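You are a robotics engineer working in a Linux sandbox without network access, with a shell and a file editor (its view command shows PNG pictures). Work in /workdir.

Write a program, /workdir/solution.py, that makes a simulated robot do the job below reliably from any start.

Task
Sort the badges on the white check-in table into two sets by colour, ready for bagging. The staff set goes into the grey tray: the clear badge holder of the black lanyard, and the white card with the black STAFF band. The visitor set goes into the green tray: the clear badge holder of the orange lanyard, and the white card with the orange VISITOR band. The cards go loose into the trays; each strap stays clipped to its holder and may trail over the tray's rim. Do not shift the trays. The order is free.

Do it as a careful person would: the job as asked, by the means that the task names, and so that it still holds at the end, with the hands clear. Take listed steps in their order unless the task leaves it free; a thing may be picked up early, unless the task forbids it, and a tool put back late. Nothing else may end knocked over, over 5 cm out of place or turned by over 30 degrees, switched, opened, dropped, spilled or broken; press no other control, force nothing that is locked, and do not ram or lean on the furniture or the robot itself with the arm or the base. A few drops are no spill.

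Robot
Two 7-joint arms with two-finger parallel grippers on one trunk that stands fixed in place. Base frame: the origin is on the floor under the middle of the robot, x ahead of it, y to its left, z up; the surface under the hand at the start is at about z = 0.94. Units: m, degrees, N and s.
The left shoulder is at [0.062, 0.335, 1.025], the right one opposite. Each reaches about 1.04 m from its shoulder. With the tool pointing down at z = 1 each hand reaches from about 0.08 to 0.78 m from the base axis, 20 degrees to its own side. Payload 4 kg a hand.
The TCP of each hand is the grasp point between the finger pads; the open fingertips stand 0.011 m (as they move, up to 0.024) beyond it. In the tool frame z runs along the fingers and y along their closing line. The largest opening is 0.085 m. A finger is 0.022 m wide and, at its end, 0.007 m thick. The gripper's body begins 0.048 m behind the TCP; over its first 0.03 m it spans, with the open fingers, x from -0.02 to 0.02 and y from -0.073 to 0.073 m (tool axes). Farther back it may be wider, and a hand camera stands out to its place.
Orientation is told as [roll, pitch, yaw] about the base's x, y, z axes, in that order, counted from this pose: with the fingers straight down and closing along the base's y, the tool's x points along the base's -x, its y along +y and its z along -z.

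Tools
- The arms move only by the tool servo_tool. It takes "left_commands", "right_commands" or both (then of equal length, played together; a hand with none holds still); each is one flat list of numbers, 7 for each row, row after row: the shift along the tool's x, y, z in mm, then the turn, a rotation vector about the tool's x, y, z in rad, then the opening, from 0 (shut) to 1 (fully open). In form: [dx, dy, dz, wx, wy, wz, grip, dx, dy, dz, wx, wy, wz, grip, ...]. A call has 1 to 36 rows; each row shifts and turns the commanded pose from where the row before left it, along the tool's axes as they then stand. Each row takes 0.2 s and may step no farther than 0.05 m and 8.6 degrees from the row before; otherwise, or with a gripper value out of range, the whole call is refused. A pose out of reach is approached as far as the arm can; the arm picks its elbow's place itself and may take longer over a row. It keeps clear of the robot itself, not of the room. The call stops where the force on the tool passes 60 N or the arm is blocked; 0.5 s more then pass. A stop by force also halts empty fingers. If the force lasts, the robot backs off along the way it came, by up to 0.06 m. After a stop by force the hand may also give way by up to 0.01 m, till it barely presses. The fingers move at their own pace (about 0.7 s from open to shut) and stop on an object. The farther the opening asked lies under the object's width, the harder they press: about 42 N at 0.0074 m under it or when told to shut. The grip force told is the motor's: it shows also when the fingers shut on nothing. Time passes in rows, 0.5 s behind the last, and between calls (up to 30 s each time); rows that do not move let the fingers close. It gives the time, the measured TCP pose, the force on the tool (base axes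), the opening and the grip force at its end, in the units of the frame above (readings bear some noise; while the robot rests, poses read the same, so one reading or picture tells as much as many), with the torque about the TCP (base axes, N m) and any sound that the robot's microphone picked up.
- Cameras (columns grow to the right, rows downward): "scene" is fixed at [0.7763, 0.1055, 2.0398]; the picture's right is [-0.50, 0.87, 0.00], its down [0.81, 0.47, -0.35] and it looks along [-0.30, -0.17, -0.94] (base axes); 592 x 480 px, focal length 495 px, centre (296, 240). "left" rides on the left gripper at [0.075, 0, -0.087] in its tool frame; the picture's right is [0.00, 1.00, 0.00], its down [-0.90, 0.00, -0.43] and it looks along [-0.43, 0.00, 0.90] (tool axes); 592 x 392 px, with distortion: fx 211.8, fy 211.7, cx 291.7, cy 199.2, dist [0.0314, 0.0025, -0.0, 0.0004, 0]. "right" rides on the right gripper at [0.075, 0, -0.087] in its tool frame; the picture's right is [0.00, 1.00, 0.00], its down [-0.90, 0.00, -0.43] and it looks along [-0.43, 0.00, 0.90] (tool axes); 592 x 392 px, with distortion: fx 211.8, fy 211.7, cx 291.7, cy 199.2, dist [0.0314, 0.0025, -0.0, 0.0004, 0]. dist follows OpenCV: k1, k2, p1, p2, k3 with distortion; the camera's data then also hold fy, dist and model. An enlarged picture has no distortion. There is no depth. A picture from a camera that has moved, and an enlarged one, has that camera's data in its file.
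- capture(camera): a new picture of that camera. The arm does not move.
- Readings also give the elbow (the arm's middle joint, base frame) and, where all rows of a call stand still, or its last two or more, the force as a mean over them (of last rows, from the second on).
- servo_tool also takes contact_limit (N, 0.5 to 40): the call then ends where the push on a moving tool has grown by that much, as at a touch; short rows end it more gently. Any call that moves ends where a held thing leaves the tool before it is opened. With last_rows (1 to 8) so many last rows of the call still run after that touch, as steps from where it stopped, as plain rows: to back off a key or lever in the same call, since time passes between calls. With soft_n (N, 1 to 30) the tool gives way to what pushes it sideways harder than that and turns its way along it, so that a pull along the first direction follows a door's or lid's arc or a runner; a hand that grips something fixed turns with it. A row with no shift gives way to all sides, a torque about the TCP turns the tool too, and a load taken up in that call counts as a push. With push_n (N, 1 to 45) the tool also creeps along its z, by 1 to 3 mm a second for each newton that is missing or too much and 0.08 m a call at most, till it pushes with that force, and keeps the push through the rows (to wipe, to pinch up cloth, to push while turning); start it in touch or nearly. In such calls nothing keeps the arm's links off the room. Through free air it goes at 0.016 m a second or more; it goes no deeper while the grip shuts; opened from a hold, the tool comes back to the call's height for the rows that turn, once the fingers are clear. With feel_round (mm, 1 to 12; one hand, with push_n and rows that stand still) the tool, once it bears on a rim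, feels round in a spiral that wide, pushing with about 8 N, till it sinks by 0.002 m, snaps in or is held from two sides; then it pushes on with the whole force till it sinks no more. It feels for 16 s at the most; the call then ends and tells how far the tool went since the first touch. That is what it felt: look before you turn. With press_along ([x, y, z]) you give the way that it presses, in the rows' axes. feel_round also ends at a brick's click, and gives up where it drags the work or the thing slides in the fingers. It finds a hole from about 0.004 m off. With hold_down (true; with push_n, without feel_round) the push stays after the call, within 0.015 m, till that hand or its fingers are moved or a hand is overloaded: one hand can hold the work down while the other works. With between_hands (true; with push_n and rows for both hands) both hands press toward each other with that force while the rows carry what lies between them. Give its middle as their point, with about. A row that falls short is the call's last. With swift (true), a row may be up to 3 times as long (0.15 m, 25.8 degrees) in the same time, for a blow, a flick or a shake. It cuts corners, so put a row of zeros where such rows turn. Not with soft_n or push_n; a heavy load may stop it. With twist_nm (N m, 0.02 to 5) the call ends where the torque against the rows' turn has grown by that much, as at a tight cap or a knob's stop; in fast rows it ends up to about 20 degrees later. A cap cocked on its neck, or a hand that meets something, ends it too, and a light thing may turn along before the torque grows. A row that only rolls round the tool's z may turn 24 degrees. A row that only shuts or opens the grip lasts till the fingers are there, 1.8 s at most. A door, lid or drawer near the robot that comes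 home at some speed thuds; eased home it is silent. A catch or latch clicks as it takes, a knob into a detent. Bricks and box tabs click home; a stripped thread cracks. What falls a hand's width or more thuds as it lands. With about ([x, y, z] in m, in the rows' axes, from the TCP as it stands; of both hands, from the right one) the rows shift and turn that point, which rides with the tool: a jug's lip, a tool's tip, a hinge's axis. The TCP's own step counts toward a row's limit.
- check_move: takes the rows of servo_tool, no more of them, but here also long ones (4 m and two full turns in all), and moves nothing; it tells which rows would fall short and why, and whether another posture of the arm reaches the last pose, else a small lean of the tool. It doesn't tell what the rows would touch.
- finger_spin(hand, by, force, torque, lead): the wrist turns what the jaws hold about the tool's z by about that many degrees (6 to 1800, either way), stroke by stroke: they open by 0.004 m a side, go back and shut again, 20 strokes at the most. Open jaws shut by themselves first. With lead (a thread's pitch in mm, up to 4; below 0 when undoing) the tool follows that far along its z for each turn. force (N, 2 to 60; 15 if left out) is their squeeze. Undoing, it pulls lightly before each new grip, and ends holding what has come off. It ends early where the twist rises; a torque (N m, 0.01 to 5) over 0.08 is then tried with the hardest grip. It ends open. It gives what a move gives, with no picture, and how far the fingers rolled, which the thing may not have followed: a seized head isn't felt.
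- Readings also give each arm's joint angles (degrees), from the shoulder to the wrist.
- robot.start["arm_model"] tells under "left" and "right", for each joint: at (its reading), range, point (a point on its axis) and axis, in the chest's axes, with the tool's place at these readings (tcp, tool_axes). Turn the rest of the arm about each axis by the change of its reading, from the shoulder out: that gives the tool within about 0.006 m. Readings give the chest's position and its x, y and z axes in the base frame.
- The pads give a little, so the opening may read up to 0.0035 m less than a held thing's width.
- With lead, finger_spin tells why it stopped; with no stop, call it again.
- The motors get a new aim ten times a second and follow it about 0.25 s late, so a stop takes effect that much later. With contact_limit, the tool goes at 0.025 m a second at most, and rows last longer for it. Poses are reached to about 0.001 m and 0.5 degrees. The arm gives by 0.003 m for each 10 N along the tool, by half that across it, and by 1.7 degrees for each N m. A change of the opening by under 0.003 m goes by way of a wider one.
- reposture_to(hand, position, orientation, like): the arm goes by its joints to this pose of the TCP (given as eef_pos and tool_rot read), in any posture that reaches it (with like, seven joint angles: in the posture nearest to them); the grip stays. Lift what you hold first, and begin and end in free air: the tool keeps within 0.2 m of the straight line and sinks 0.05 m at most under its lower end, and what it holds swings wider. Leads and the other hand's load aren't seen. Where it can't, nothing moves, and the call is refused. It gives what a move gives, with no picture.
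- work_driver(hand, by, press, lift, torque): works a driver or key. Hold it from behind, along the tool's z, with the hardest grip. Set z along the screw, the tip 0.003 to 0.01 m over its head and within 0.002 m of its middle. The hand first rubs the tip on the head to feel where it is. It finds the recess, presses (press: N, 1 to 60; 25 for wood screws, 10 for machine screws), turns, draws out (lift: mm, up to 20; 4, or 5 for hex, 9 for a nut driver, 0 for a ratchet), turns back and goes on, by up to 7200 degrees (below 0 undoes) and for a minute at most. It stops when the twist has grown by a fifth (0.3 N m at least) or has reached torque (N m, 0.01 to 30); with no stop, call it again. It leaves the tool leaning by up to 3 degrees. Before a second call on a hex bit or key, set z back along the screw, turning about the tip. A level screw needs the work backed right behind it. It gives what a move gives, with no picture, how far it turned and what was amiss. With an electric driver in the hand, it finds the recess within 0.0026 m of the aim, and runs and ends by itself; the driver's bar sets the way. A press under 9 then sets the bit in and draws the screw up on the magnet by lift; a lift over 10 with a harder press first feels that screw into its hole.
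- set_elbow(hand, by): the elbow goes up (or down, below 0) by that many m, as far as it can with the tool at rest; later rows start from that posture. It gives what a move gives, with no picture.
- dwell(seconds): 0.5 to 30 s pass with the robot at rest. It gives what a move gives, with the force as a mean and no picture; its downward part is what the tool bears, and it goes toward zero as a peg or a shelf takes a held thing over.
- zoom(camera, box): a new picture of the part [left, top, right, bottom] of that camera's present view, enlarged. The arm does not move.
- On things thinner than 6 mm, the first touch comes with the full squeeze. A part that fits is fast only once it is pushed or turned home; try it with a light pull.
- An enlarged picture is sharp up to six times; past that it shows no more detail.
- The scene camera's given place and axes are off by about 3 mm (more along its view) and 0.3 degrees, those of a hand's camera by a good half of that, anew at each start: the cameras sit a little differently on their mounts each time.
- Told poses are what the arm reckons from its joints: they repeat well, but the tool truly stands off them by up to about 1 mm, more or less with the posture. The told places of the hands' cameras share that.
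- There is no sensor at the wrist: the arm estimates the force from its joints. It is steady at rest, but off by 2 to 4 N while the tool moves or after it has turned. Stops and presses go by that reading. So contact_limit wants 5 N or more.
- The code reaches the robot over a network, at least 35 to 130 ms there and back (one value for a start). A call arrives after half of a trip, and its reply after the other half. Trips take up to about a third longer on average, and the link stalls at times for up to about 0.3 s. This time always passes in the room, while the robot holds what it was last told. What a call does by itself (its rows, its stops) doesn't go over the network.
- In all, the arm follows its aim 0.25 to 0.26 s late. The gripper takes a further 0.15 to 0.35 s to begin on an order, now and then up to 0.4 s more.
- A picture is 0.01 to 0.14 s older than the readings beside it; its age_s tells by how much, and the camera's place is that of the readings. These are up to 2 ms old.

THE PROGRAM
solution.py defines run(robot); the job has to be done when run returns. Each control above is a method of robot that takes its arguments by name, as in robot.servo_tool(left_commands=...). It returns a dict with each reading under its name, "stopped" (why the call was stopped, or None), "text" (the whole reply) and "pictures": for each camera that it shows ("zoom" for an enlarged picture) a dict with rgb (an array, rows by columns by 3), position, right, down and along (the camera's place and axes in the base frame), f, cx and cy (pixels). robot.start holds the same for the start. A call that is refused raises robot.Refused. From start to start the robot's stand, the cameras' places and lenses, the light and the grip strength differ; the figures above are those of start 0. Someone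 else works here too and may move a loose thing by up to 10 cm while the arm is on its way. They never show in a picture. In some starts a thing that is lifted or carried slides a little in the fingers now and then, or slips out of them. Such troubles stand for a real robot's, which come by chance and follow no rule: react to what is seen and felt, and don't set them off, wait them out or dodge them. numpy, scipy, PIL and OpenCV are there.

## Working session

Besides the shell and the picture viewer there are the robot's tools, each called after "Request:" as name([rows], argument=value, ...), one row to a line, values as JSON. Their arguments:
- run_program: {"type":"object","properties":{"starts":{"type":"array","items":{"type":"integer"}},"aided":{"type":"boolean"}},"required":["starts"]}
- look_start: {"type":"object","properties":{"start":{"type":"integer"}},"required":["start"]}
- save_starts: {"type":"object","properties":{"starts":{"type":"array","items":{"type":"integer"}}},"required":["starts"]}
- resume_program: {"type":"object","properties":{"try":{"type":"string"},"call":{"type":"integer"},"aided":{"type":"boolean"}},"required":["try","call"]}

Start 0 reads:
time: 0.0
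left_eef_pos: [0.3365, 0.1684, 1.1807]
left_tool_rot: [0.0, 0.0, 0.0]
left_contact_force: [0.0, 0.0, 0.0]
left_moment: [0.0, 0.0, 0.0]
left_width: 0.0853
left_gripper_force: 0.0
left_joint angles: [21.2, 1.5, -9.3, 80.3, 0.3, 98.2, 149.6]
left_elbow: [0.0709, 0.3309, 1.445]
right_eef_pos: [0.3342, -0.1727, 1.1811]
right_tool_rot: [0.0, 0.0, 0.0]
right_contact_force: [0.0, 0.0, 0.0]
right_moment: [0.0, 0.0, 0.0]
right_width: 0.0853
right_gripper_force: 0.1
right_joint angles: [22.5, 0.9, -7.2, 80.9, 0.1, 98.2, 150.2]
right_elbow: [0.0669, -0.333, 1.4459]
chest position: [-0.0001, -0.0, 1.0247]
chest axes: [[1.0, 0.0, 0.0], [0.0, 1.0, 0.0], [0.0, 0.0, 1.0]]
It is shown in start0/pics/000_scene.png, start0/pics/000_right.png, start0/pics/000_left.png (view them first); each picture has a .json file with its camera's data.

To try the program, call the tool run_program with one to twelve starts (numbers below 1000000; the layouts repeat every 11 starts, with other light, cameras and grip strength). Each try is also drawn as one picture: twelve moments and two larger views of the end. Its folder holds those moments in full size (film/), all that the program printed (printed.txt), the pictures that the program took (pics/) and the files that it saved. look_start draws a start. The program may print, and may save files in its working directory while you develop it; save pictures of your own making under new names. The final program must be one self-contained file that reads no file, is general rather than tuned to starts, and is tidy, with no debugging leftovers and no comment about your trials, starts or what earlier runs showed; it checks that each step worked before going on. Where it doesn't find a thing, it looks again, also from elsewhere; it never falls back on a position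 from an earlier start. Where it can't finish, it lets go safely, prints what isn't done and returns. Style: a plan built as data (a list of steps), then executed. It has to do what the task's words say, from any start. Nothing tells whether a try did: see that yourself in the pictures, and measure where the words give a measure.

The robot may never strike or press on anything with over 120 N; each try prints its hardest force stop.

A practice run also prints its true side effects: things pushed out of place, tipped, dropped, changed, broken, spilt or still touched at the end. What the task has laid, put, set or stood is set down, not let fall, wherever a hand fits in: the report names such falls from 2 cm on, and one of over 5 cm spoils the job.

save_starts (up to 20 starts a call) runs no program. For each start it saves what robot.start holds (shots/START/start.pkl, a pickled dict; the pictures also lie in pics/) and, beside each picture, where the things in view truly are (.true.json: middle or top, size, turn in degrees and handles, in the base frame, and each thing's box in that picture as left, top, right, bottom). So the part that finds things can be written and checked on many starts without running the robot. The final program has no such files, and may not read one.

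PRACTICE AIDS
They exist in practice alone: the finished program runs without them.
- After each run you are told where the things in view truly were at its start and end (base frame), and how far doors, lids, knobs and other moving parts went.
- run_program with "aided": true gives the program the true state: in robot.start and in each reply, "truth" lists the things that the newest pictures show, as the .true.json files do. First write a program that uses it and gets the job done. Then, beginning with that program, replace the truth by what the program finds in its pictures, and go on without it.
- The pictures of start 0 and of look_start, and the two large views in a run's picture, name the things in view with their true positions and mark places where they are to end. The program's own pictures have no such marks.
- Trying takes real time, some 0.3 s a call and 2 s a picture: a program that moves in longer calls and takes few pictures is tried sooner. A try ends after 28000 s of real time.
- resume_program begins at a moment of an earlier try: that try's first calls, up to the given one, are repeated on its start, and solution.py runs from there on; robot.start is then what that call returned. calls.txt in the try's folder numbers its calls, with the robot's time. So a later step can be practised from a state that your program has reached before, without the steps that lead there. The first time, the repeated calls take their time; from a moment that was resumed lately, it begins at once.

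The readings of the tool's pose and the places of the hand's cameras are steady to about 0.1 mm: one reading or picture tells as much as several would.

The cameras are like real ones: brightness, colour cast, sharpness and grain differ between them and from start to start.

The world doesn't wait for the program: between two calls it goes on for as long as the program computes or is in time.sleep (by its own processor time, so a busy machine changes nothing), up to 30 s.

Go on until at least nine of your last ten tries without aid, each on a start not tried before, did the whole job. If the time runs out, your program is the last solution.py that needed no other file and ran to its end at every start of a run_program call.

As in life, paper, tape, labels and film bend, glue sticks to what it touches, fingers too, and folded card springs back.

```bash
cd /workdir && ls -laR . | head -50 && cat start0/pics/*.json; nproc; free -g; python3 -c "import cv2, numpy, scipy; print(cv2.__version__, numpy.__version__, scipy.__version__)"; python3 --version
```

```text
.:
total 16
drwxr-xr-x  4 agent agent 4096 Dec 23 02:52 .
drwxr-xr-x 22 root  root  4096 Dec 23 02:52 ..
drwxr-xr-x  2 agent agent 4096 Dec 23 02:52 pics
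drwxr-xr-x  3 agent agent 4096 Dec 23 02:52 start0

./pics:
total 8
drwxr-xr-x 2 agent agent 4096 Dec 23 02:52 .
drwxr-xr-x 4 agent agent 4096 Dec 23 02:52 ..

./start0:
total 12
drwxr-xr-x 3 agent agent 4096 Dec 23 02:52 .
drwxr-xr-x 4 agent agent 4096 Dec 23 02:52 ..
drwxr-xr-x 2 agent agent 4096 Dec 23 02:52 pics

./start0/pics:
total 1000
drwxr-xr-x 2 agent agent   4096 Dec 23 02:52 .
drwxr-xr-x 3 agent agent   4096 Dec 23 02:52 ..
-rw-r--r-- 1 agent agent    272 Jan  1  1970 000_left.json
-rw-r--r-- 1 agent agent 278191 Jan  1  1970 000_left.png
-rw-r--r-- 1 agent agent    272 Jan  1  1970 000_right.json
-rw-r--r-- 1 agent agent 269615 Jan  1  1970 000_right.png
-rw-r--r-- 1 agent agent    197 Jan  1  1970 000_scene.json
-rw-r--r-- 1 agent agent 450676 Jan  1  1970 000_scene.png
{"position": [0.2615, 0.1679, 1.2686], "right": [0.0008, 1.0, -0.0008], "down": [0.9024, -0.0004, 0.4308], "along": [0.4308, -0.0011, -0.9024], "f": 211.8, "cx": 291.7, "cy": 199.2, "fy": 211.7, "dist": [0.0314, 0.0025, -0.0, 0.0004, 0], "model": "radial", "age_s": 0.034}{"position": [0.2593, -0.1726, 1.269], "right": [0.0013, 1.0, -0.0006], "down": [0.9021, -0.0009, 0.4315], "along": [0.4315, -0.0012, -0.9021], "f": 211.8, "cx": 291.7, "cy": 199.2, "fy": 211.7, "dist": [0.0314, 0.0025, -0.0, 0.0004, 0], "model": "radial", "age_s": 0.046}{"position": [0.7763, 0.1055, 2.0398], "right": [-0.4967, 0.8679, 0.0], "down": [0.8126, 0.4651, -0.3514], "along": [-0.305, -0.1745, -0.9362], "f": 494.8, "cx": 296.0, "cy": 240.0, "age_s": 0.095}2
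               total        used        free      shared  buff/cache   available
Mem:               3           0           3           0           0           3
Swap:              0           0           0
4.12.0 2.3.5 1.16.1
Python 3.13.15
```

View /workdir/start0/pics/000_scene.png

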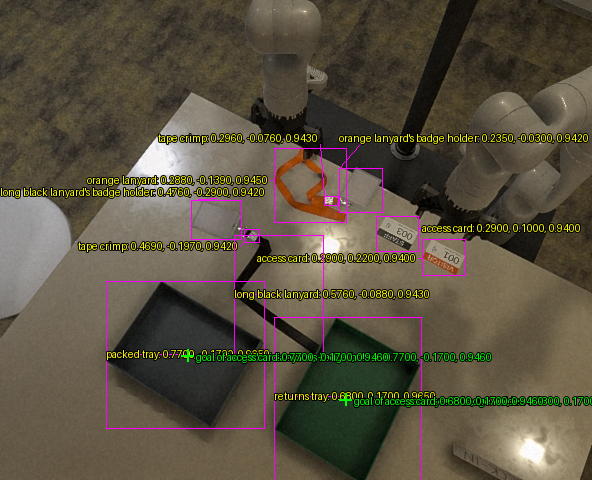

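View /workdir/start0/pics/000_right.png

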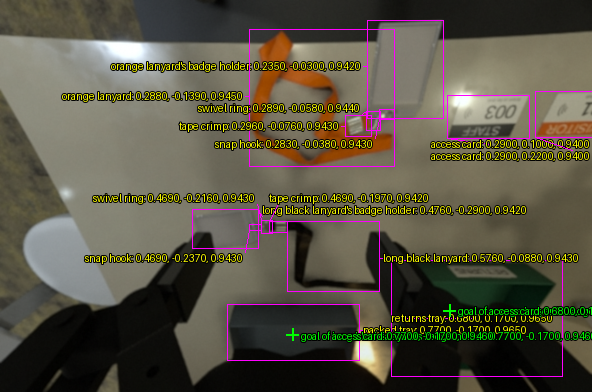

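View /workdir/start0/pics/000_left.png

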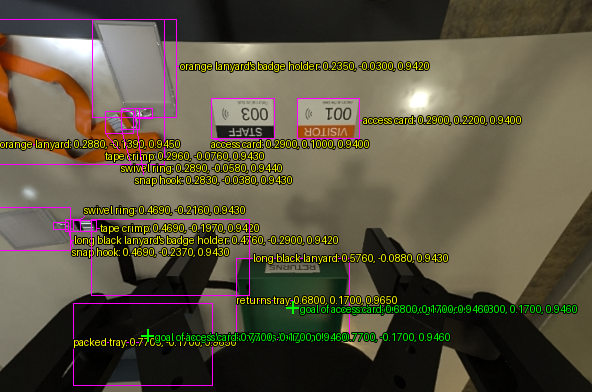

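Request:
save_starts(starts=[0,1,2,3,4,5,6,7,8,9,10,11,12,13,14,15,16,17,18,19])

```text
shots/0: start.pkl, pics/000_scene.true.json, pics/000_right.true.json, pics/000_left.true.json
shots/1: start.pkl, pics/000_scene.true.json, pics/000_right.true.json, pics/000_left.true.json
shots/2: start.pkl, pics/000_scene.true.json, pics/000_right.true.json, pics/000_left.true.json
shots/3: start.pkl, pics/000_scene.true.json, pics/000_right.true.json, pics/000_left.true.json
shots/4: start.pkl, pics/000_scene.true.json, pics/000_right.true.json, pics/000_left.true.json
shots/5: start.pkl, pics/000_scene.true.json, pics/000_right.true.json, pics/000_left.true.json
shots/6: start.pkl, pics/000_scene.true.json, pics/000_right.true.json, pics/000_left.true.json
shots/7: start.pkl, pics/000_scene.true.json, pics/000_right.true.json, pics/000_left.true.json
shots/8: start.pkl, pics/000_scene.true.json, pics/000_right.true.json, pics/000_left.true.json
shots/9: start.pkl, pics/000_scene.true.json, pics/000_right.true.json, pics/000_left.true.json
shots/10: start.pkl, pics/000_scene.true.json, pics/000_right.true.json, pics/000_left.true.json
shots/11: start.pkl, pics/000_scene.true.json, pics/000_right.true.json, pics/000_left.true.json
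shots/12: start.pkl, pics/000_scene.true.json, pics/000_right.true.json, pics/000_left.true.json
shots/13: start.pkl, pics/000_scene.true.json, pics/000_right.true.json, pics/000_left.true.json
shots/14: start.pkl, pics/000_scene.true.json, pics/000_right.true.json, pics/000_left.true.json
shots/15: start.pkl, pics/000_scene.true.json, pics/000_right.true.json, pics/000_left.true.json
shots/16: start.pkl, pics/000_scene.true.json, pics/000_right.true.json, pics/000_left.true.json
shots/17: start.pkl, pics/000_scene.true.json, pics/000_right.true.json, pics/000_left.true.json
shots/18: start.pkl, pics/000_scene.true.json, pics/000_right.true.json, pics/000_left.true.json
shots/19: start.pkl, pics/000_scene.true.json, pics/000_right.true.json, pics/000_left.true.json
```

```bash
cd /workdir && ls shots/0 shots/0/pics && cat shots/0/pics/000_scene.true.json && python3 -c "
import pickle
d=pickle.load(open('shots/0/start.pkl','rb'))
for k,v in d.items():
    if k=='pictures':
        for c,p in v.items(): print(c,{a:(b if a!='rgb' else b.shape) for a,b in p.items()})
    else: print(k,':',v)
"
```

```text
shots/0:
pics
start.pkl

shots/0/pics:
000_left.json
000_left.png
000_left.true.json
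000_right.json
000_right.png
000_right.true.json
000_scene.json
000_scene.png
000_scene.true.json
{"time_s": 0.0, "things": [{"name": "long black lanyard's badge holder", "centre": [0.476, -0.29, 0.942], "size": [0.104, 0.072, 0.003], "yaw": -81.0, "tilt": 0, "foot_top_z": [0.94, 0.943], "box": [191, 200, 241, 239]}, {"name": "packed tray", "centre": [0.77, -0.17, 0.965], "size": [0.2, 0.26, 0.05], "yaw": 0.0, "tilt": 0, "foot_top_z": [0.94, 0.99], "box": [106, 281, 264, 428]}, {"name": "orange lanyard's badge holder", "centre": [0.235, -0.03, 0.942], "size": [0.104, 0.072, 0.003], "yaw": -180.0, "tilt": 0, "foot_top_z": [0.94, 0.943], "box": [339, 168, 382, 212]}, {"name": "returns tray", "centre": [0.68, 0.17, 0.965], "size": [0.2, 0.26, 0.05], "yaw": -90.0, "tilt": 0, "foot_top_z": [0.94, 0.991], "box": [274, 317, 421, 480]}, {"name": "access card", "centre": [0.29, 0.1, 0.94], "size": [0.086, 0.054, 0.001], "yaw": -90.0, "tilt": 0, "foot_top_z": [0.94, 0.941], "box": [376, 216, 418, 251]}, {"name": "access card", "centre": [0.29, 0.22, 0.94], "size": [0.086, 0.054, 0.001], "yaw": -90.0, "tilt": 0, "foot_top_z": [0.94, 0.941], "box": [422, 239, 465, 275]}, {"name": "orange lanyard", "centre": [0.288, -0.139, 0.945], "corners": [[0.355, -0.133, 0.941], [0.309, -0.027, 0.945], [0.19, -0.184, 0.948], [0.289, -0.23, 0.951]], "top_z": 0.96, "own_corners": [[0.291, -0.094, 0.941], [0.31, -0.088, 0.943], [0.292, -0.094, 0.943], [0.31, -0.087, 0.941]], "lies_open": 0.76, "box": [274, 148, 346, 222]}, {"name": "tape crimp", "centre": [0.296, -0.076, 0.943], "moves": "turns", "axis": [0.94, 0.33, 0.0], "pivot": [0.292, -0.064, 0.945], "now": 8.8, "shut_open": [-170.0, 170.0], "box": [324, 196, 338, 205]}, {"name": "swivel ring", "centre": [0.289, -0.058, 0.944], "moves": "turns",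 "axis": [0.33, -0.94, 0.06], "pivot": [0.286, -0.049, 0.944], "now": -0.0, "shut_open": [0.0, 360.0]}, {"name": "tape crimp", "centre": [0.469, -0.197, 0.942], "moves": "turns", "axis": [-1.0, 0.0, 0.0], "pivot": [0.469, -0.21, 0.942], "now": -5.9, "shut_open": [-170.0, 170.0], "box": [244, 229, 259, 242]}, {"name": "swivel ring", "centre": [0.469, -0.216, 0.943], "moves": "turns", "axis": [0.0, 0.99, -0.1], "pivot": [0.469, -0.226, 0.944], "now": -0.0, "shut_open": [0.0, 360.0]}, {"name": "snap hook", "centre": [0.283, -0.038, 0.943], "moves": "turns", "axis": [0.0, 0.0, 1.0], "pivot": [0.28, -0.03, 0.942], "now": -71.0, "shut_open": [-76.0, 75.0]}, {"name": "snap hook", "centre": [0.469, -0.237, 0.943], "moves": "turns", "axis": [0.0, 0.0, 1.0], "pivot": [0.468, -0.246, 0.943], "now": -9.3, "shut_open": [-75.0, 75.0]}, {"name": "long black lanyard", "centre": [0.576, -0.088, 0.943], "corners": [[0.636, 0.075, 0.946], [0.618, 0.079, 0.94], [0.459, -0.181, 0.941], [0.589, -0.168, 0.949]], "top_z": 0.955, "own_corners": [[0.479, -0.181, 0.941], [0.479, -0.181, 0.943], [0.459, -0.181, 0.943], [0.459, -0.181, 0.941]], "lies_open": 0.61, "box": [234, 235, 323, 356]}]}stopped : None
text : time: 0.0
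left_eef_pos: [0.3365, 0.1684, 1.1807]
left_tool_rot: [0.0, 0.0, 0.0]
left_contact_force: [0.0, 0.0, 0.0]
left_moment: [0.0, 0.0, 0.0]
left_width: 0.0853
left_gripper_force: 0.0
left_joint angles: [21.2, 1.5, -9.3, 80.3, 0.3, 98.2, 149.6]
left_elbow: [0.0709, 0.3309, 1.445]
right_eef_pos: [0.3342, -0.1727, 1.1811]
right_tool_rot: [0.0, 0.0, 0.0]
right_contact_force: [0.0, 0.0, 0.0]
right_moment: [0.0, 0.0, 0.0]
right_width: 0.0853
right_gripper_force: 0.1
right_joint angles: [22.5, 0.9, -7.2, 80.9, 0.1, 98.2, 150.2]
right_elbow: [0.0669, -0.333, 1.4459]
chest position: [-0.0001, -0.0, 1.0247]
chest axes: [[1.0, 0.0, 0.0], [0.0, 1.0, 0.0], [0.0, 0.0, 1.0]]
time : 0.0
left_eef_pos : [0.3365, 0.1684, 1.1807]
left_tool_rot : [0.0, 0.0, 0.0]
left_contact_force : [0.0, 0.0, 0.0]
left_moment : [0.0, 0.0, 0.0]
left_width : 0.0853
left_gripper_force : 0.0
left_joint angles : [21.2, 1.5, -9.3, 80.3, 0.3, 98.2, 149.6]
left_elbow : [0.0709, 0.3309, 1.445]
right_eef_pos : [0.3342, -0.1727, 1.1811]
right_tool_rot : [0.0, 0.0, 0.0]
right_contact_force : [0.0, 0.0, 0.0]
right_moment : [0.0, 0.0, 0.0]
right_width : 0.0853
right_gripper_force : 0.1
right_joint angles : [22.5, 0.9, -7.2, 80.9, 0.1, 98.2, 150.2]
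right_elbow : [0.0669, -0.333, 1.4459]
chest position : [-0.0001, -0.0, 1.0247]
chest axes : [[1.0, 0.0, 0.0], [0.0, 1.0, 0.0], [0.0, 0.0, 1.0]]
scene {'position': array([0.7763, 0.1055, 2.0398]), 'right': array([-0.4967,  0.8679,  0.    ]), 'down': array([ 0.8126,  0.4651, -0.3514]), 'along': array([-0.305 , -0.1745, -0.9362]), 'f': 494.8, 'cx': 296.0, 'cy': 240.0, 'age_s': 0.095, 'rgb': (480, 592, 3)}
right {'position': array([ 0.2593, -0.1726,  1.269 ]), 'right': array([ 1.3e-03,  1.0e+00, -6.0e-04]), 'down': array([ 9.021e-01, -9.000e-04,  4.315e-01]), 'along': array([ 0.4315, -0.0012, -0.9021]), 'f': 211.8, 'cx': 291.7, 'cy': 199.2, 'fy': 211.7, 'dist': array([ 0.0314,  0.0025, -0.    ,  0.0004,  0.    ]), 'model': 'radial', 'age_s': 0.046, 'rgb': (392, 592, 3)}
left {'position': array([0.2615, 0.1679, 1.2686]), 'right': array([ 8.e-04,  1.e+00, -8.e-04]), 'down': array([ 9.024e-01, -4.000e-04,  4.308e-01]), 'along': array([ 0.4308, -0.0011, -0.9024]), 'f': 211.8, 'cx': 291.7, 'cy': 199.2, 'fy': 211.7, 'dist': array([ 0.0314,  0.0025, -0.    ,  0.0004,  0.    ]), 'model': 'radial', 'age_s': 0.034, 'rgb': (392, 592, 3)}
arm_model : {'left': {'at': [21.17, 1.53, -9.27, 80.25, 0.25, 98.24, 149.58], 'range': [[-175.0, 175.0], [-126.0, 126.0], [-175.0, 175.0], [2.0, 145.0], [-175.0, 175.0], [-117.0, 117.0], [-175.0, 175.0]], 'point': [[0.06, 0.33, -0.1284], [0.0619, 0.335, 0.0], [0.0695, 0.3389, 0.2103], [0.0715, 0.3314, 0.4206], [0.2462, 0.2215, 0.4505], [0.3365, 0.1683, 0.4657], [0.3364, 0.1682, 0.2983]], 'axis': [[0.0, 0.0, -1.0], [0.3612, 0.9325, 0.0], [0.0249, -0.0096, 0.9996], [0.5066, 0.8622, -0.0043], [0.8536, -0.5008, 0.1433], [0.506, 0.8625, 0.0], [-0.0001, 0.0001, -1.0]], 'slides': [False, False, False, False, False, False, False], 'tcp': [0.3364, 0.1682, 0.1562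], 'tool_axes': [[-1.0, -0.0003, 0.0001], [-0.0003, 1.0, 0.0001], [-0.0001, 0.0001, -1.0]]}, 'right': {'at': [22.54, 0.86, -7.21, 80.91, 0.11, 98.2, 150.22], 'range': [[-175.0, 175.0], [-126.0, 126.0], [-175.0, 175.0], [2.0, 145.0], [-175.0, 175.0], [-117.0, 117.0], [-175.0, 175.0]], 'point': [[0.06, -0.33, -0.1284], [0.0621, -0.335, 0.0], [0.0674, -0.3396, 0.2104], [0.0672, -0.3329, 0.4207], [0.2432, -0.225, 0.4506], [0.3341, -0.1728, 0.4657], [0.3341, -0.1727, 0.2983]], 'axis': [[0.0, 0.0, 1.0], [-0.3834, 0.9236, 0.0], [-0.0139, -0.0058, -0.9999], [-0.4963, 0.8681, 0.0019], [-0.8593, -0.491, -0.1432], [-0.4961, 0.8683, 0.0], [-0.0004, -0.0003, 1.0]], 'slides': [False, False, False, False, False, False, False], 'tcp': [0.3341, -0.1726, 0.1562], 'tool_axes': [[-1.0, 0.0007, -0.0004], [0.0007, 1.0, 0.0003], [0.0004, 0.0003, -1.0]]}}
```

```bash
cd /workdir && mkdir -p viz && python3 -c "
import cv2,numpy as np
for name,rng in (('a',range(0,6)),('b',range(6,12))):
    ims=[cv2.imread(f'shots/{i}/pics/000_scene.png') for i in rng]
    for i,im in zip(rng,ims): cv2.putText(im,str(i),(10,30),0,1,(0,255,255),2)
    cv2.imwrite(f'viz/scenes_{name}.png',np.vstack([np.hstack(ims[:3]),np.hstack(ims[3:])]))
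"
```

```text
(no output)
```

View /workdir/viz/scenes_a.png

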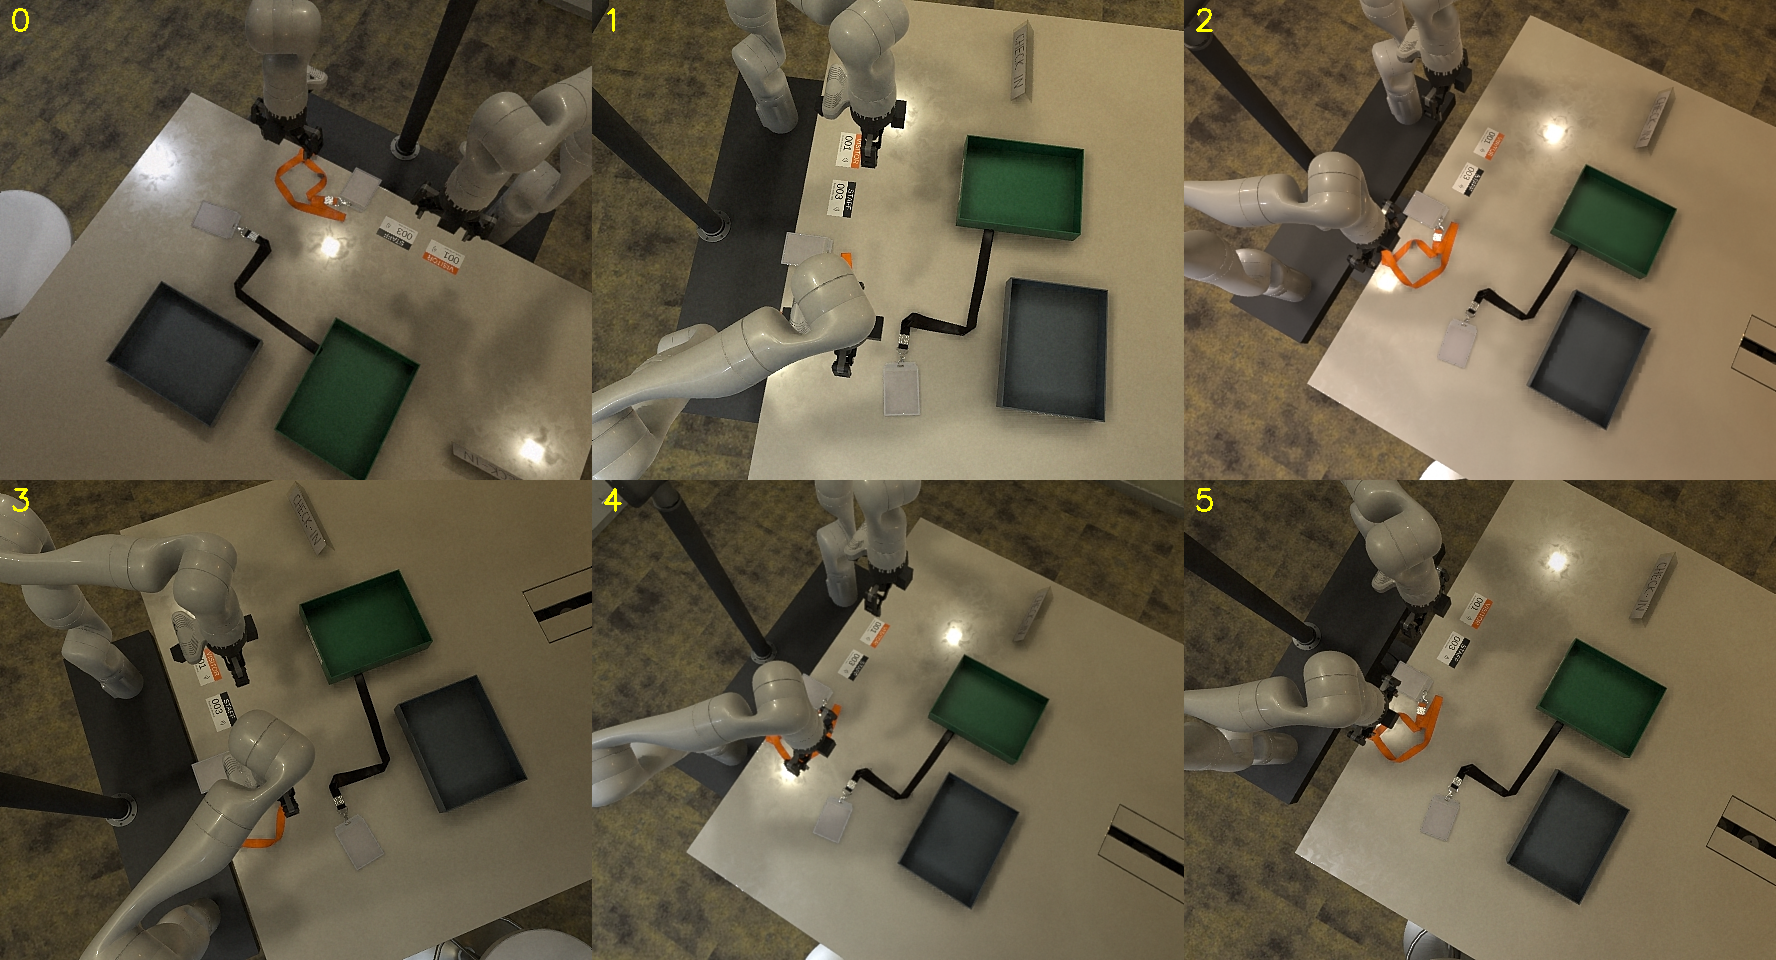

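View /workdir/viz/scenes_b.png

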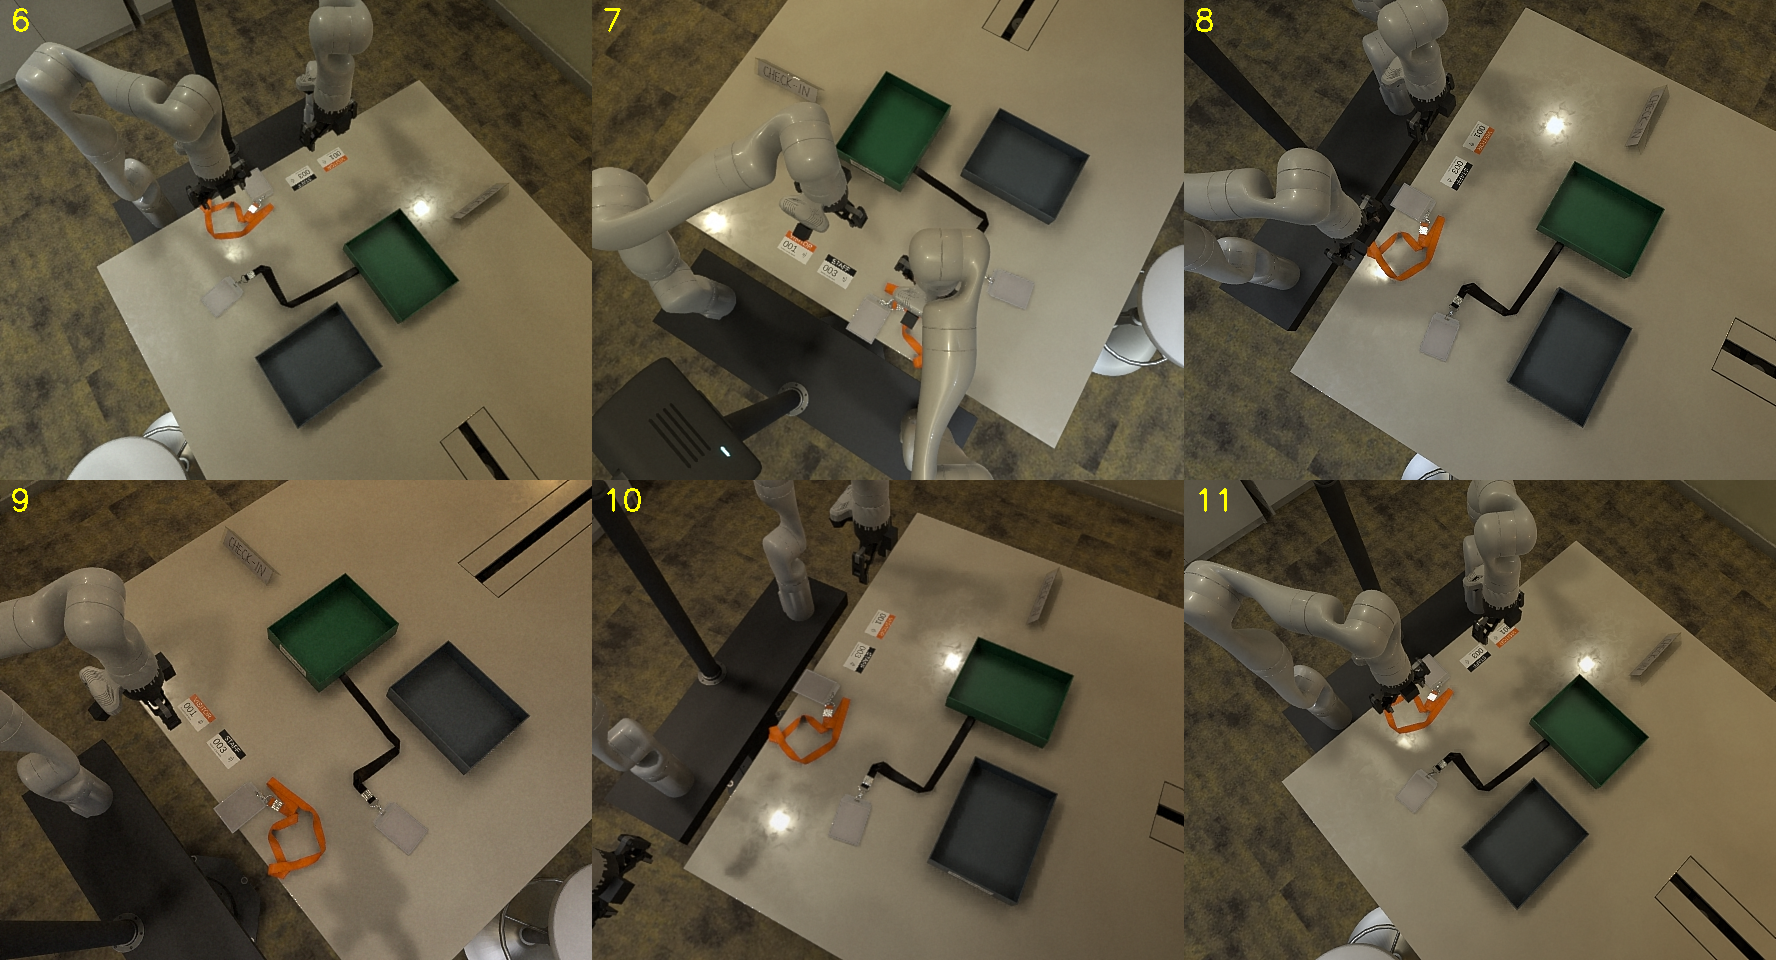

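```bash
cd /workdir && python3 -c "
import json,pickle
for i in range(20):
    d=pickle.load(open(f'shots/{i}/start.pkl','rb'))
    print('==',i,d['left_eef_pos'],d['right_eef_pos'],d['pictures']['scene']['position'],d['pictures']['scene']['f'],d['chest position'])
    seen=set()
    for c in ('scene','left','right'):
      t=json.load(open(f'shots/{i}/pics/000_{c}.true.json'))
      for th in t['things']:
        k=(th['name'],tuple(th['centre']))
        if k in seen: continue
        seen.add(k)
        if th['name'] in('swivel ring','snap hook','tape crimp'): continue
        print('  ',th['name'],th['centre'],th.get('size'),th.get('yaw'),th.get('tilt'),th.get('foot_top_z',th.get('top_z')))
"
```

```text
== 0 [0.3365, 0.1684, 1.1807] [0.3342, -0.1727, 1.1811] [0.7763 0.1055 2.0398] 494.8 [-0.0001, -0.0, 1.0247]
   long black lanyard's badge holder [0.476, -0.29, 0.942] [0.104, 0.072, 0.003] -81.0 0 [0.94, 0.943]
   packed tray [0.77, -0.17, 0.965] [0.2, 0.26, 0.05] 0.0 0 [0.94, 0.99]
   orange lanyard's badge holder [0.235, -0.03, 0.942] [0.104, 0.072, 0.003] -180.0 0 [0.94, 0.943]
   returns tray [0.68, 0.17, 0.965] [0.2, 0.26, 0.05] -90.0 0 [0.94, 0.991]
   access card [0.29, 0.1, 0.94] [0.086, 0.054, 0.001] -90.0 0 [0.94, 0.941]
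   access card [0.29, 0.22, 0.94] [0.086, 0.054, 0.001] -90.0 0 [0.94, 0.941]
   orange lanyard [0.288, -0.139, 0.945] None None None 0.96
   long black lanyard [0.576, -0.088, 0.943] None None None 0.955
== 1 [0.3659, 0.0875, 1.1809] [0.3765, -0.2636, 1.1804] [ 0.4511 -0.3547  2.0784] 533.1 [0.0003, -0.0, 1.0248]
   long black lanyard's badge holder [0.475, -0.34, 0.942] [0.104, 0.072, 0.003] -81.0 0 [0.94, 0.943]
   packed tray [0.77, -0.22, 0.965] [0.2, 0.26, 0.05] 0.0 0 [0.94, 0.99]
   orange lanyard's badge holder [0.235, -0.08, 0.942] [0.104, 0.072, 0.003] -180.0 0 [0.94, 0.943]
   returns tray [0.68, 0.12, 0.965] [0.2, 0.26, 0.05] -90.0 0 [0.94, 0.991]
   access card [0.29, 0.05, 0.94] [0.086, 0.054, 0.001] -90.0 0 [0.94, 0.941]
   access card [0.29, 0.17, 0.94] [0.086, 0.054, 0.001] -90.0 0 [0.94, 0.941]
   orange lanyard [0.288, -0.189, 0.945] None None None 0.96
   long black lanyard [0.576, -0.138, 0.943] None None None 0.955
== 2 [0.3227, 0.193, 1.2268] [0.3501, -0.1386, 1.1808] [ 0.6268 -0.2339  2.0792] 447.6 [-0.0001, 0.0002, 1.0248]
   long black lanyard's badge holder [0.576, -0.24, 0.942] [0.104, 0.072, 0.003] -81.0 0 [0.94, 0.943]
   packed tray [0.87, -0.12, 0.965] [0.2, 0.26, 0.05] 0.0 0 [0.94, 0.99]
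   orange lanyard's badge holder [0.335, 0.02, 0.942] [0.104, 0.072, 0.003] -180.0 0 [0.94, 0.943]
   returns tray [0.78, 0.22, 0.965] [0.2, 0.26, 0.05] -90.0 0 [0.94, 0.991]
   access card [0.39, 0.15, 0.94] [0.086, 0.054, 0.001] -90.0 0 [0.94, 0.941]
   access card [0.39, 0.27, 0.94] [0.086, 0.054, 0.001] -90.0 0 [0.94, 0.941]
   orange lanyard [0.388, -0.089, 0.945] None None None 0.96
   long black lanyard [0.676, -0.038, 0.943] None None None 0.955
== 3 [0.3543, 0.1256, 1.1813] [0.3549, -0.1233, 1.1811] [ 0.3435 -0.2315  2.0936] 503.4 [-0.0002, -0.0001, 1.0247]
   long black lanyard's badge holder [0.476, -0.29, 0.942] [0.104, 0.072, 0.003] -81.0 0 [0.94, 0.943]
   packed tray [0.77, -0.17, 0.965] [0.2, 0.26, 0.05] 0.0 0 [0.94, 0.99]
   orange lanyard's badge holder [0.235, -0.03, 0.942] [0.104, 0.072, 0.003] -180.0 0 [0.94, 0.943]
   returns tray [0.68, 0.17, 0.965] [0.2, 0.26, 0.05] -90.0 0 [0.94, 0.991]
   access card [0.29, 0.1, 0.94] [0.086, 0.054, 0.001] -90.0 0 [0.94, 0.941]
   access card [0.29, 0.22, 0.94] [0.086, 0.054, 0.001] -90.0 0 [0.94, 0.941]
   orange lanyard [0.288, -0.139, 0.945] None None None 0.96
   long black lanyard [0.576, -0.088, 0.943] None None None 0.955
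== 4 [0.3505, 0.1366, 1.2201] [0.3966, -0.2334, 1.181] [ 0.6344 -0.3289  2.0625] 424.8 [0.0001, 0.0, 1.0249]
   long black lanyard's badge holder [0.475, -0.34, 0.942] [0.104, 0.072, 0.003] -81.0 0 [0.94, 0.943]
   packed tray [0.77, -0.22, 0.965] [0.2, 0.26, 0.05] 0.0 0 [0.94, 0.99]
   orange lanyard's badge holder [0.235, -0.08, 0.942] [0.104, 0.072, 0.003] -180.0 0 [0.94, 0.943]
   returns tray [0.68, 0.12, 0.965] [0.2, 0.26, 0.05] -90.0 0 [0.94, 0.991]
   access card [0.29, 0.05, 0.94] [0.086, 0.054, 0.001] -90.0 0 [0.94, 0.941]
   access card [0.29, 0.17, 0.94] [0.086, 0.054, 0.001] -90.0 0 [0.94, 0.941]
   orange lanyard [0.288, -0.189, 0.945] None None None 0.96
   long black lanyard [0.576, -0.138, 0.943] None None None 0.955
== 5 [0.3449, 0.1507, 1.1812] [0.3674, -0.0813, 1.1809] [ 0.589  -0.0596  2.111 ] 456.3 [0.0, -0.0001, 1.0247]
   long black lanyard's badge holder [0.575, -0.24, 0.942] [0.104, 0.072, 0.003] -81.0 0 [0.94, 0.943]
   packed tray [0.87, -0.12, 0.965] [0.2, 0.26, 0.05] 0.0 0 [0.94, 0.99]
   orange lanyard's badge holder [0.335, 0.02, 0.942] [0.104, 0.072, 0.003] -180.0 0 [0.94, 0.943]
   returns tray [0.78, 0.22, 0.965] [0.2, 0.26, 0.05] -90.0 0 [0.94, 0.991]
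   access card [0.39, 0.15, 0.94] [0.086, 0.054, 0.001] -90.0 0 [0.94, 0.941]
   access card [0.39, 0.27, 0.94] [0.086, 0.054, 0.001] -90.0 0 [0.94, 0.941]
   orange lanyard [0.388, -0.089, 0.945] None None None 0.96
   long black lanyard [0.676, -0.038, 0.943] None None None 0.955
== 6 [0.3536, 0.1273, 1.2172] [0.3423, -0.1555, 1.2052] [ 0.7699 -0.2377  2.0318] 391.8 [0.0, -0.0002, 1.0248]
   long black lanyard's badge holder [0.475, -0.29, 0.942] [0.104, 0.072, 0.003] -81.0 0 [0.94, 0.943]
   packed tray [0.77, -0.17, 0.965] [0.2, 0.26, 0.05] 0.0 0 [0.94, 0.99]
   orange lanyard's badge holder [0.235, -0.03, 0.942] [0.104, 0.072, 0.003] -180.0 0 [0.94, 0.943]
   returns tray [0.68, 0.17, 0.965] [0.2, 0.26, 0.05] -90.0 0 [0.94, 0.991]
   access card [0.29, 0.1, 0.94] [0.086, 0.054, 0.001] -90.0 0 [0.94, 0.941]
   access card [0.29, 0.22, 0.94] [0.086, 0.054, 0.001] -90.0 0 [0.94, 0.941]
   orange lanyard [0.288, -0.139, 0.945] None None None 0.96
   long black lanyard [0.576, -0.088, 0.943] None None None 0.955
== 7 [0.369, 0.073, 1.204] [0.338, -0.1642, 1.1817] [ 0.1959 -0.1552  2.0861] 464.4 [0.0001, 0.0, 1.0245]
   long black lanyard's badge holder [0.475, -0.34, 0.942] [0.104, 0.072, 0.003] -81.0 0 [0.94, 0.943]
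   packed tray [0.77, -0.22, 0.965] [0.2, 0.26, 0.05] 0.0 0 [0.94, 0.99]
   orange lanyard's badge holder [0.235, -0.08, 0.942] [0.104, 0.072, 0.003] -180.0 0 [0.94, 0.943]
   returns tray [0.68, 0.12, 0.965] [0.2, 0.26, 0.05] -90.0 0 [0.94, 0.991]
   access card [0.29, 0.05, 0.94] [0.086, 0.054, 0.001] -90.0 0 [0.94, 0.941]
   access card [0.29, 0.17, 0.94] [0.086, 0.054, 0.001] -90.0 0 [0.94, 0.941]
   orange lanyard [0.288, -0.189, 0.945] None None None 0.96
   long black lanyard [0.576, -0.138, 0.943] None None None 0.955
== 8 [0.3405, 0.1597, 1.1808] [0.3493, -0.1401, 1.1802] [ 0.6654 -0.1905  2.0844] 446.0 [0.0001, 0.0001, 1.0247]
   long black lanyard's badge holder [0.575, -0.24, 0.942] [0.104, 0.072, 0.003] -81.0 0 [0.94, 0.943]
   packed tray [0.87, -0.12, 0.965] [0.2, 0.26, 0.05] 0.0 0 [0.94, 0.99]
   orange lanyard's badge holder [0.335, 0.02, 0.942] [0.104, 0.072, 0.003] -180.0 0 [0.94, 0.943]
   returns tray [0.78, 0.22, 0.965] [0.2, 0.26, 0.05] -90.0 0 [0.94, 0.991]
   access card [0.39, 0.15, 0.94] [0.086, 0.054, 0.001] -90.0 0 [0.94, 0.941]
   access card [0.39, 0.27, 0.94] [0.086, 0.054, 0.001] -90.0 0 [0.94, 0.941]
   orange lanyard [0.388, -0.089, 0.945] None None None 0.96
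   long black lanyard [0.676, -0.038, 0.943] None None None 0.955
== 9 [0.3171, 0.2029, 1.2123] [0.3344, -0.5464, 1.1806] [ 0.2799 -0.2465  2.0707] 509.0 [-0.0, -0.0001, 1.0248]
   long black lanyard's badge holder [0.575, -0.24, 0.942] [0.104, 0.072, 0.003] -81.0 0 [0.94, 0.943]
   packed tray [0.87, -0.12, 0.965] [0.2, 0.26, 0.05] 0.0 0 [0.94, 0.99]
   orange lanyard's badge holder [0.335, 0.02, 0.942] [0.104, 0.072, 0.003] -180.0 0 [0.94, 0.943]
   returns tray [0.78, 0.22, 0.965] [0.2, 0.26, 0.05] -90.0 0 [0.94, 0.991]
   access card [0.39, 0.15, 0.94] [0.086, 0.054, 0.001] -90.0 0 [0.94, 0.941]
   access card [0.39, 0.27, 0.94] [0.086, 0.054, 0.001] -90.0 0 [0.94, 0.941]
   orange lanyard [0.388, -0.089, 0.945] None None None 0.96
== 10 [0.3839, 0.2527, 1.1811] [0.335, -0.5467, 1.1809] [ 0.7634 -0.429   2.0276] 479.7 [-0.0, -0.0001, 1.0248]
   long black lanyard's badge holder [0.576, -0.24, 0.942] [0.104, 0.072, 0.003] -81.0 0 [0.94, 0.943]
   packed tray [0.87, -0.12, 0.965] [0.2, 0.26, 0.05] 0.0 0 [0.94, 0.99]
   orange lanyard's badge holder [0.335, 0.02, 0.942] [0.104, 0.072, 0.003] -180.0 0 [0.94, 0.943]
   returns tray [0.78, 0.22, 0.965] [0.2, 0.26, 0.05] -90.0 0 [0.94, 0.991]
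   access card [0.39, 0.15, 0.94] [0.086, 0.054, 0.001] -90.0 0 [0.94, 0.941]
   access card [0.39, 0.27, 0.94] [0.086, 0.054, 0.001] -90.0 0 [0.94, 0.941]
   orange lanyard [0.388, -0.089, 0.945] None None None 0.96
== 11 [0.3591, 0.114, 1.1816] [0.3386, -0.1635, 1.1811] [ 0.7013 -0.2648  2.0489] 398.0 [-0.0001, 0.0, 1.0249]
   long black lanyard's badge holder [0.475, -0.29, 0.942] [0.104, 0.072, 0.003] -81.0 0 [0.94, 0.943]
   packed tray [0.77, -0.17, 0.965] [0.2, 0.26, 0.05] 0.0 0 [0.94, 0.99]
   orange lanyard's badge holder [0.235, -0.03, 0.942] [0.104, 0.072, 0.003] -180.0 0 [0.94, 0.943]
   returns tray [0.68, 0.17, 0.965] [0.2, 0.26, 0.05] -90.0 0 [0.94, 0.991]
   access card [0.29, 0.1, 0.94] [0.086, 0.054, 0.001] -90.0 0 [0.94, 0.941]
   access card [0.29, 0.22, 0.94] [0.086, 0.054, 0.001] -90.0 0 [0.94, 0.941]
   orange lanyard [0.288, -0.139, 0.945] None None None 0.96
   long black lanyard [0.576, -0.088, 0.943] None None None 0.955
== 12 [0.3655, 0.0887, 1.1805] [0.3416, -0.1571, 1.1804] [ 0.2833 -0.0654  2.1049] 394.4 [-0.0001, -0.0, 1.0247]
   long black lanyard's badge holder [0.475, -0.34, 0.942] [0.104, 0.072, 0.003] -81.0 0 [0.94, 0.943]
   packed tray [0.77, -0.22, 0.965] [0.2, 0.26, 0.05] 0.0 0 [0.94, 0.99]
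   orange lanyard's badge holder [0.235, -0.08, 0.942] [0.104, 0.072, 0.003] -180.0 0 [0.94, 0.943]
   returns tray [0.68, 0.12, 0.965] [0.2, 0.26, 0.05] -90.0 0 [0.94, 0.991]
   access card [0.29, 0.05, 0.94] [0.086, 0.054, 0.001] -90.0 0 [0.94, 0.941]
   access card [0.29, 0.17, 0.94] [0.086, 0.054, 0.001] -90.0 0 [0.94, 0.941]
   orange lanyard [0.288, -0.189, 0.945] None None None 0.96
   long black lanyard [0.576, -0.138, 0.943] None None None 0.955
== 13 [0.3366, 0.168, 1.1812] [0.3477, -0.1437, 1.181] [ 0.6325 -0.0444  2.1082] 429.8 [-0.0, 0.0002, 1.0248]
   long black lanyard's badge holder [0.575, -0.24, 0.942] [0.104, 0.072, 0.003] -81.0 0 [0.94, 0.943]
   packed tray [0.87, -0.12, 0.965] [0.2, 0.26, 0.05] 0.0 0 [0.94, 0.99]
   orange lanyard's badge holder [0.335, 0.02, 0.942] [0.104, 0.072, 0.003] -180.0 0 [0.94, 0.943]
   returns tray [0.78, 0.22, 0.965] [0.2, 0.26, 0.05] -90.0 0 [0.94, 0.991]
   access card [0.39, 0.15, 0.94] [0.086, 0.054, 0.001] -90.0 0 [0.94, 0.941]
   access card [0.39, 0.27, 0.94] [0.086, 0.054, 0.001] -90.0 0 [0.94, 0.941]
   orange lanyard [0.388, -0.089, 0.945] None None None 0.96
   long black lanyard [0.676, -0.038, 0.943] None None None 0.955
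== 14 [0.3597, 0.1104, 1.1809] [0.3355, -0.1693, 1.1809] [0.214  0.0695 2.0872] 391.3 [0.0001, 0.0002, 1.0248]
   long black lanyard's badge holder [0.475, -0.29, 0.942] [0.104, 0.072, 0.003] -81.0 0 [0.94, 0.943]
   packed tray [0.77, -0.17, 0.965] [0.2, 0.26, 0.05] 0.0 0 [0.94, 0.99]
   orange lanyard's badge holder [0.235, -0.03, 0.942] [0.104, 0.072, 0.003] -180.0 0 [0.94, 0.943]
   returns tray [0.68, 0.17, 0.965] [0.2, 0.26, 0.05] -90.0 0 [0.94, 0.991]
   access card [0.29, 0.1, 0.94] [0.086, 0.054, 0.001] -90.0 0 [0.94, 0.941]
   access card [0.29, 0.22, 0.94] [0.086, 0.054, 0.001] -90.0 0 [0.94, 0.941]
   orange lanyard [0.288, -0.139, 0.945] None None None 0.96
   long black lanyard [0.576, -0.088, 0.943] None None None 0.955
== 15 [0.3646, 0.0919, 1.1812] [0.3237, -0.1913, 1.246] [ 0.4173 -0.1743  2.1117] 535.3 [0.0001, 0.0001, 1.0248]
   long black lanyard's badge holder [0.475, -0.34, 0.942] [0.104, 0.072, 0.003] -81.0 0 [0.94, 0.943]
   packed tray [0.77, -0.22, 0.965] [0.2, 0.26, 0.05] 0.0 0 [0.94, 0.99]
   orange lanyard's badge holder [0.235, -0.08, 0.942] [0.104, 0.072, 0.003] -180.0 0 [0.94, 0.943]
   returns tray [0.68, 0.12, 0.965] [0.2, 0.26, 0.05] -90.0 0 [0.94, 0.991]
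   access card [0.29, 0.05, 0.94] [0.086, 0.054, 0.001] -90.0 0 [0.94, 0.941]
   access card [0.29, 0.17, 0.94] [0.086, 0.054, 0.001] -90.0 0 [0.94, 0.941]
   orange lanyard [0.288, -0.189, 0.945] None None None 0.96
   long black lanyard [0.576, -0.138, 0.943] None None None 0.955
== 16 [0.3431, 0.1557, 1.1808] [0.347, -0.1445, 1.1808] [0.6551 0.1266 2.1001] 517.4 [0.0, 0.0001, 1.0247]
   long black lanyard's badge holder [0.575, -0.24, 0.942] [0.104, 0.072, 0.003] -81.0 0 [0.94, 0.943]
   packed tray [0.87, -0.12, 0.965] [0.2, 0.26, 0.05] 0.0 0 [0.94, 0.99]
   orange lanyard's badge holder [0.335, 0.02, 0.942] [0.104, 0.072, 0.003] -180.0 0 [0.94, 0.943]
   returns tray [0.78, 0.22, 0.965] [0.2, 0.26, 0.05] -90.0 0 [0.94, 0.991]
   access card [0.39, 0.15, 0.94] [0.086, 0.054, 0.001] -90.0 0 [0.94, 0.941]
   access card [0.39, 0.27, 0.94] [0.086, 0.054, 0.001] -90.0 0 [0.94, 0.941]
   orange lanyard [0.388, -0.089, 0.945] None None None 0.96
   long black lanyard [0.676, -0.038, 0.943] None None None 0.955
== 17 [0.3594, 0.1115, 1.1808] [0.3526, -0.1312, 1.2197] [ 0.1745 -0.1376  2.0787] 460.5 [0.0001, 0.0, 1.0248]
   long black lanyard's badge holder [0.475, -0.29, 0.942] [0.104, 0.072, 0.003] -81.0 0 [0.94, 0.943]
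   packed tray [0.77, -0.17, 0.965] [0.2, 0.26, 0.05] 0.0 0 [0.94, 0.99]
   orange lanyard's badge holder [0.235, -0.03, 0.942] [0.104, 0.072, 0.003] -180.0 0 [0.94, 0.943]
   returns tray [0.68, 0.17, 0.965] [0.2, 0.26, 0.05] -90.0 0 [0.94, 0.991]
   access card [0.29, 0.1, 0.94] [0.086, 0.054, 0.001] -90.0 0 [0.94, 0.941]
   access card [0.29, 0.22, 0.94] [0.086, 0.054, 0.001] -90.0 0 [0.94, 0.941]
   orange lanyard [0.288, -0.139, 0.945] None None None 0.96
   long black lanyard [0.576, -0.088, 0.943] None None None 0.955
== 18 [0.359, 0.1126, 1.1811] [0.3863, -0.2486, 1.1805] [ 0.7318 -0.2064  2.0591] 385.7 [-0.0001, -0.0001, 1.0249]
   long black lanyard's badge holder [0.476, -0.34, 0.942] [0.104, 0.072, 0.003] -81.0 0 [0.94, 0.943]
   packed tray [0.77, -0.22, 0.965] [0.2, 0.26, 0.05] 0.0 0 [0.94, 0.99]
   orange lanyard's badge holder [0.235, -0.08, 0.942] [0.104, 0.072, 0.003] -180.0 0 [0.94, 0.943]
   returns tray [0.68, 0.12, 0.965] [0.2, 0.26, 0.05] -90.0 0 [0.94, 0.991]
   access card [0.29, 0.05, 0.94] [0.086, 0.054, 0.001] -90.0 0 [0.94, 0.941]
   access card [0.29, 0.17, 0.94] [0.086, 0.054, 0.001] -90.0 0 [0.94, 0.941]
   orange lanyard [0.288, -0.189, 0.945] None None None 0.96
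   long black lanyard [0.576, -0.138, 0.943] None None None 0.955
== 19 [0.3127, 0.2084, 1.25] [0.3352, -0.5466, 1.1811] [ 0.8488 -0.2139  2.0505] 406.3 [0.0001, 0.0, 1.0247]
   long black lanyard's badge holder [0.575, -0.24, 0.942] [0.104, 0.072, 0.003] -81.0 0 [0.94, 0.943]
   packed tray [0.87, -0.12, 0.965] [0.2, 0.26, 0.05] 0.0 0 [0.94, 0.99]
   orange lanyard's badge holder [0.335, 0.02, 0.942] [0.104, 0.072, 0.003] -180.0 0 [0.94, 0.943]
   returns tray [0.78, 0.22, 0.965] [0.2, 0.26, 0.05] -90.0 0 [0.94, 0.991]
   access card [0.39, 0.15, 0.94] [0.086, 0.054, 0.001] -90.0 0 [0.94, 0.941]
   access card [0.39, 0.27, 0.94] [0.086, 0.054, 0.001] -90.0 0 [0.94, 0.941]
   orange lanyard [0.388, -0.089, 0.945] None None None 0.96
```

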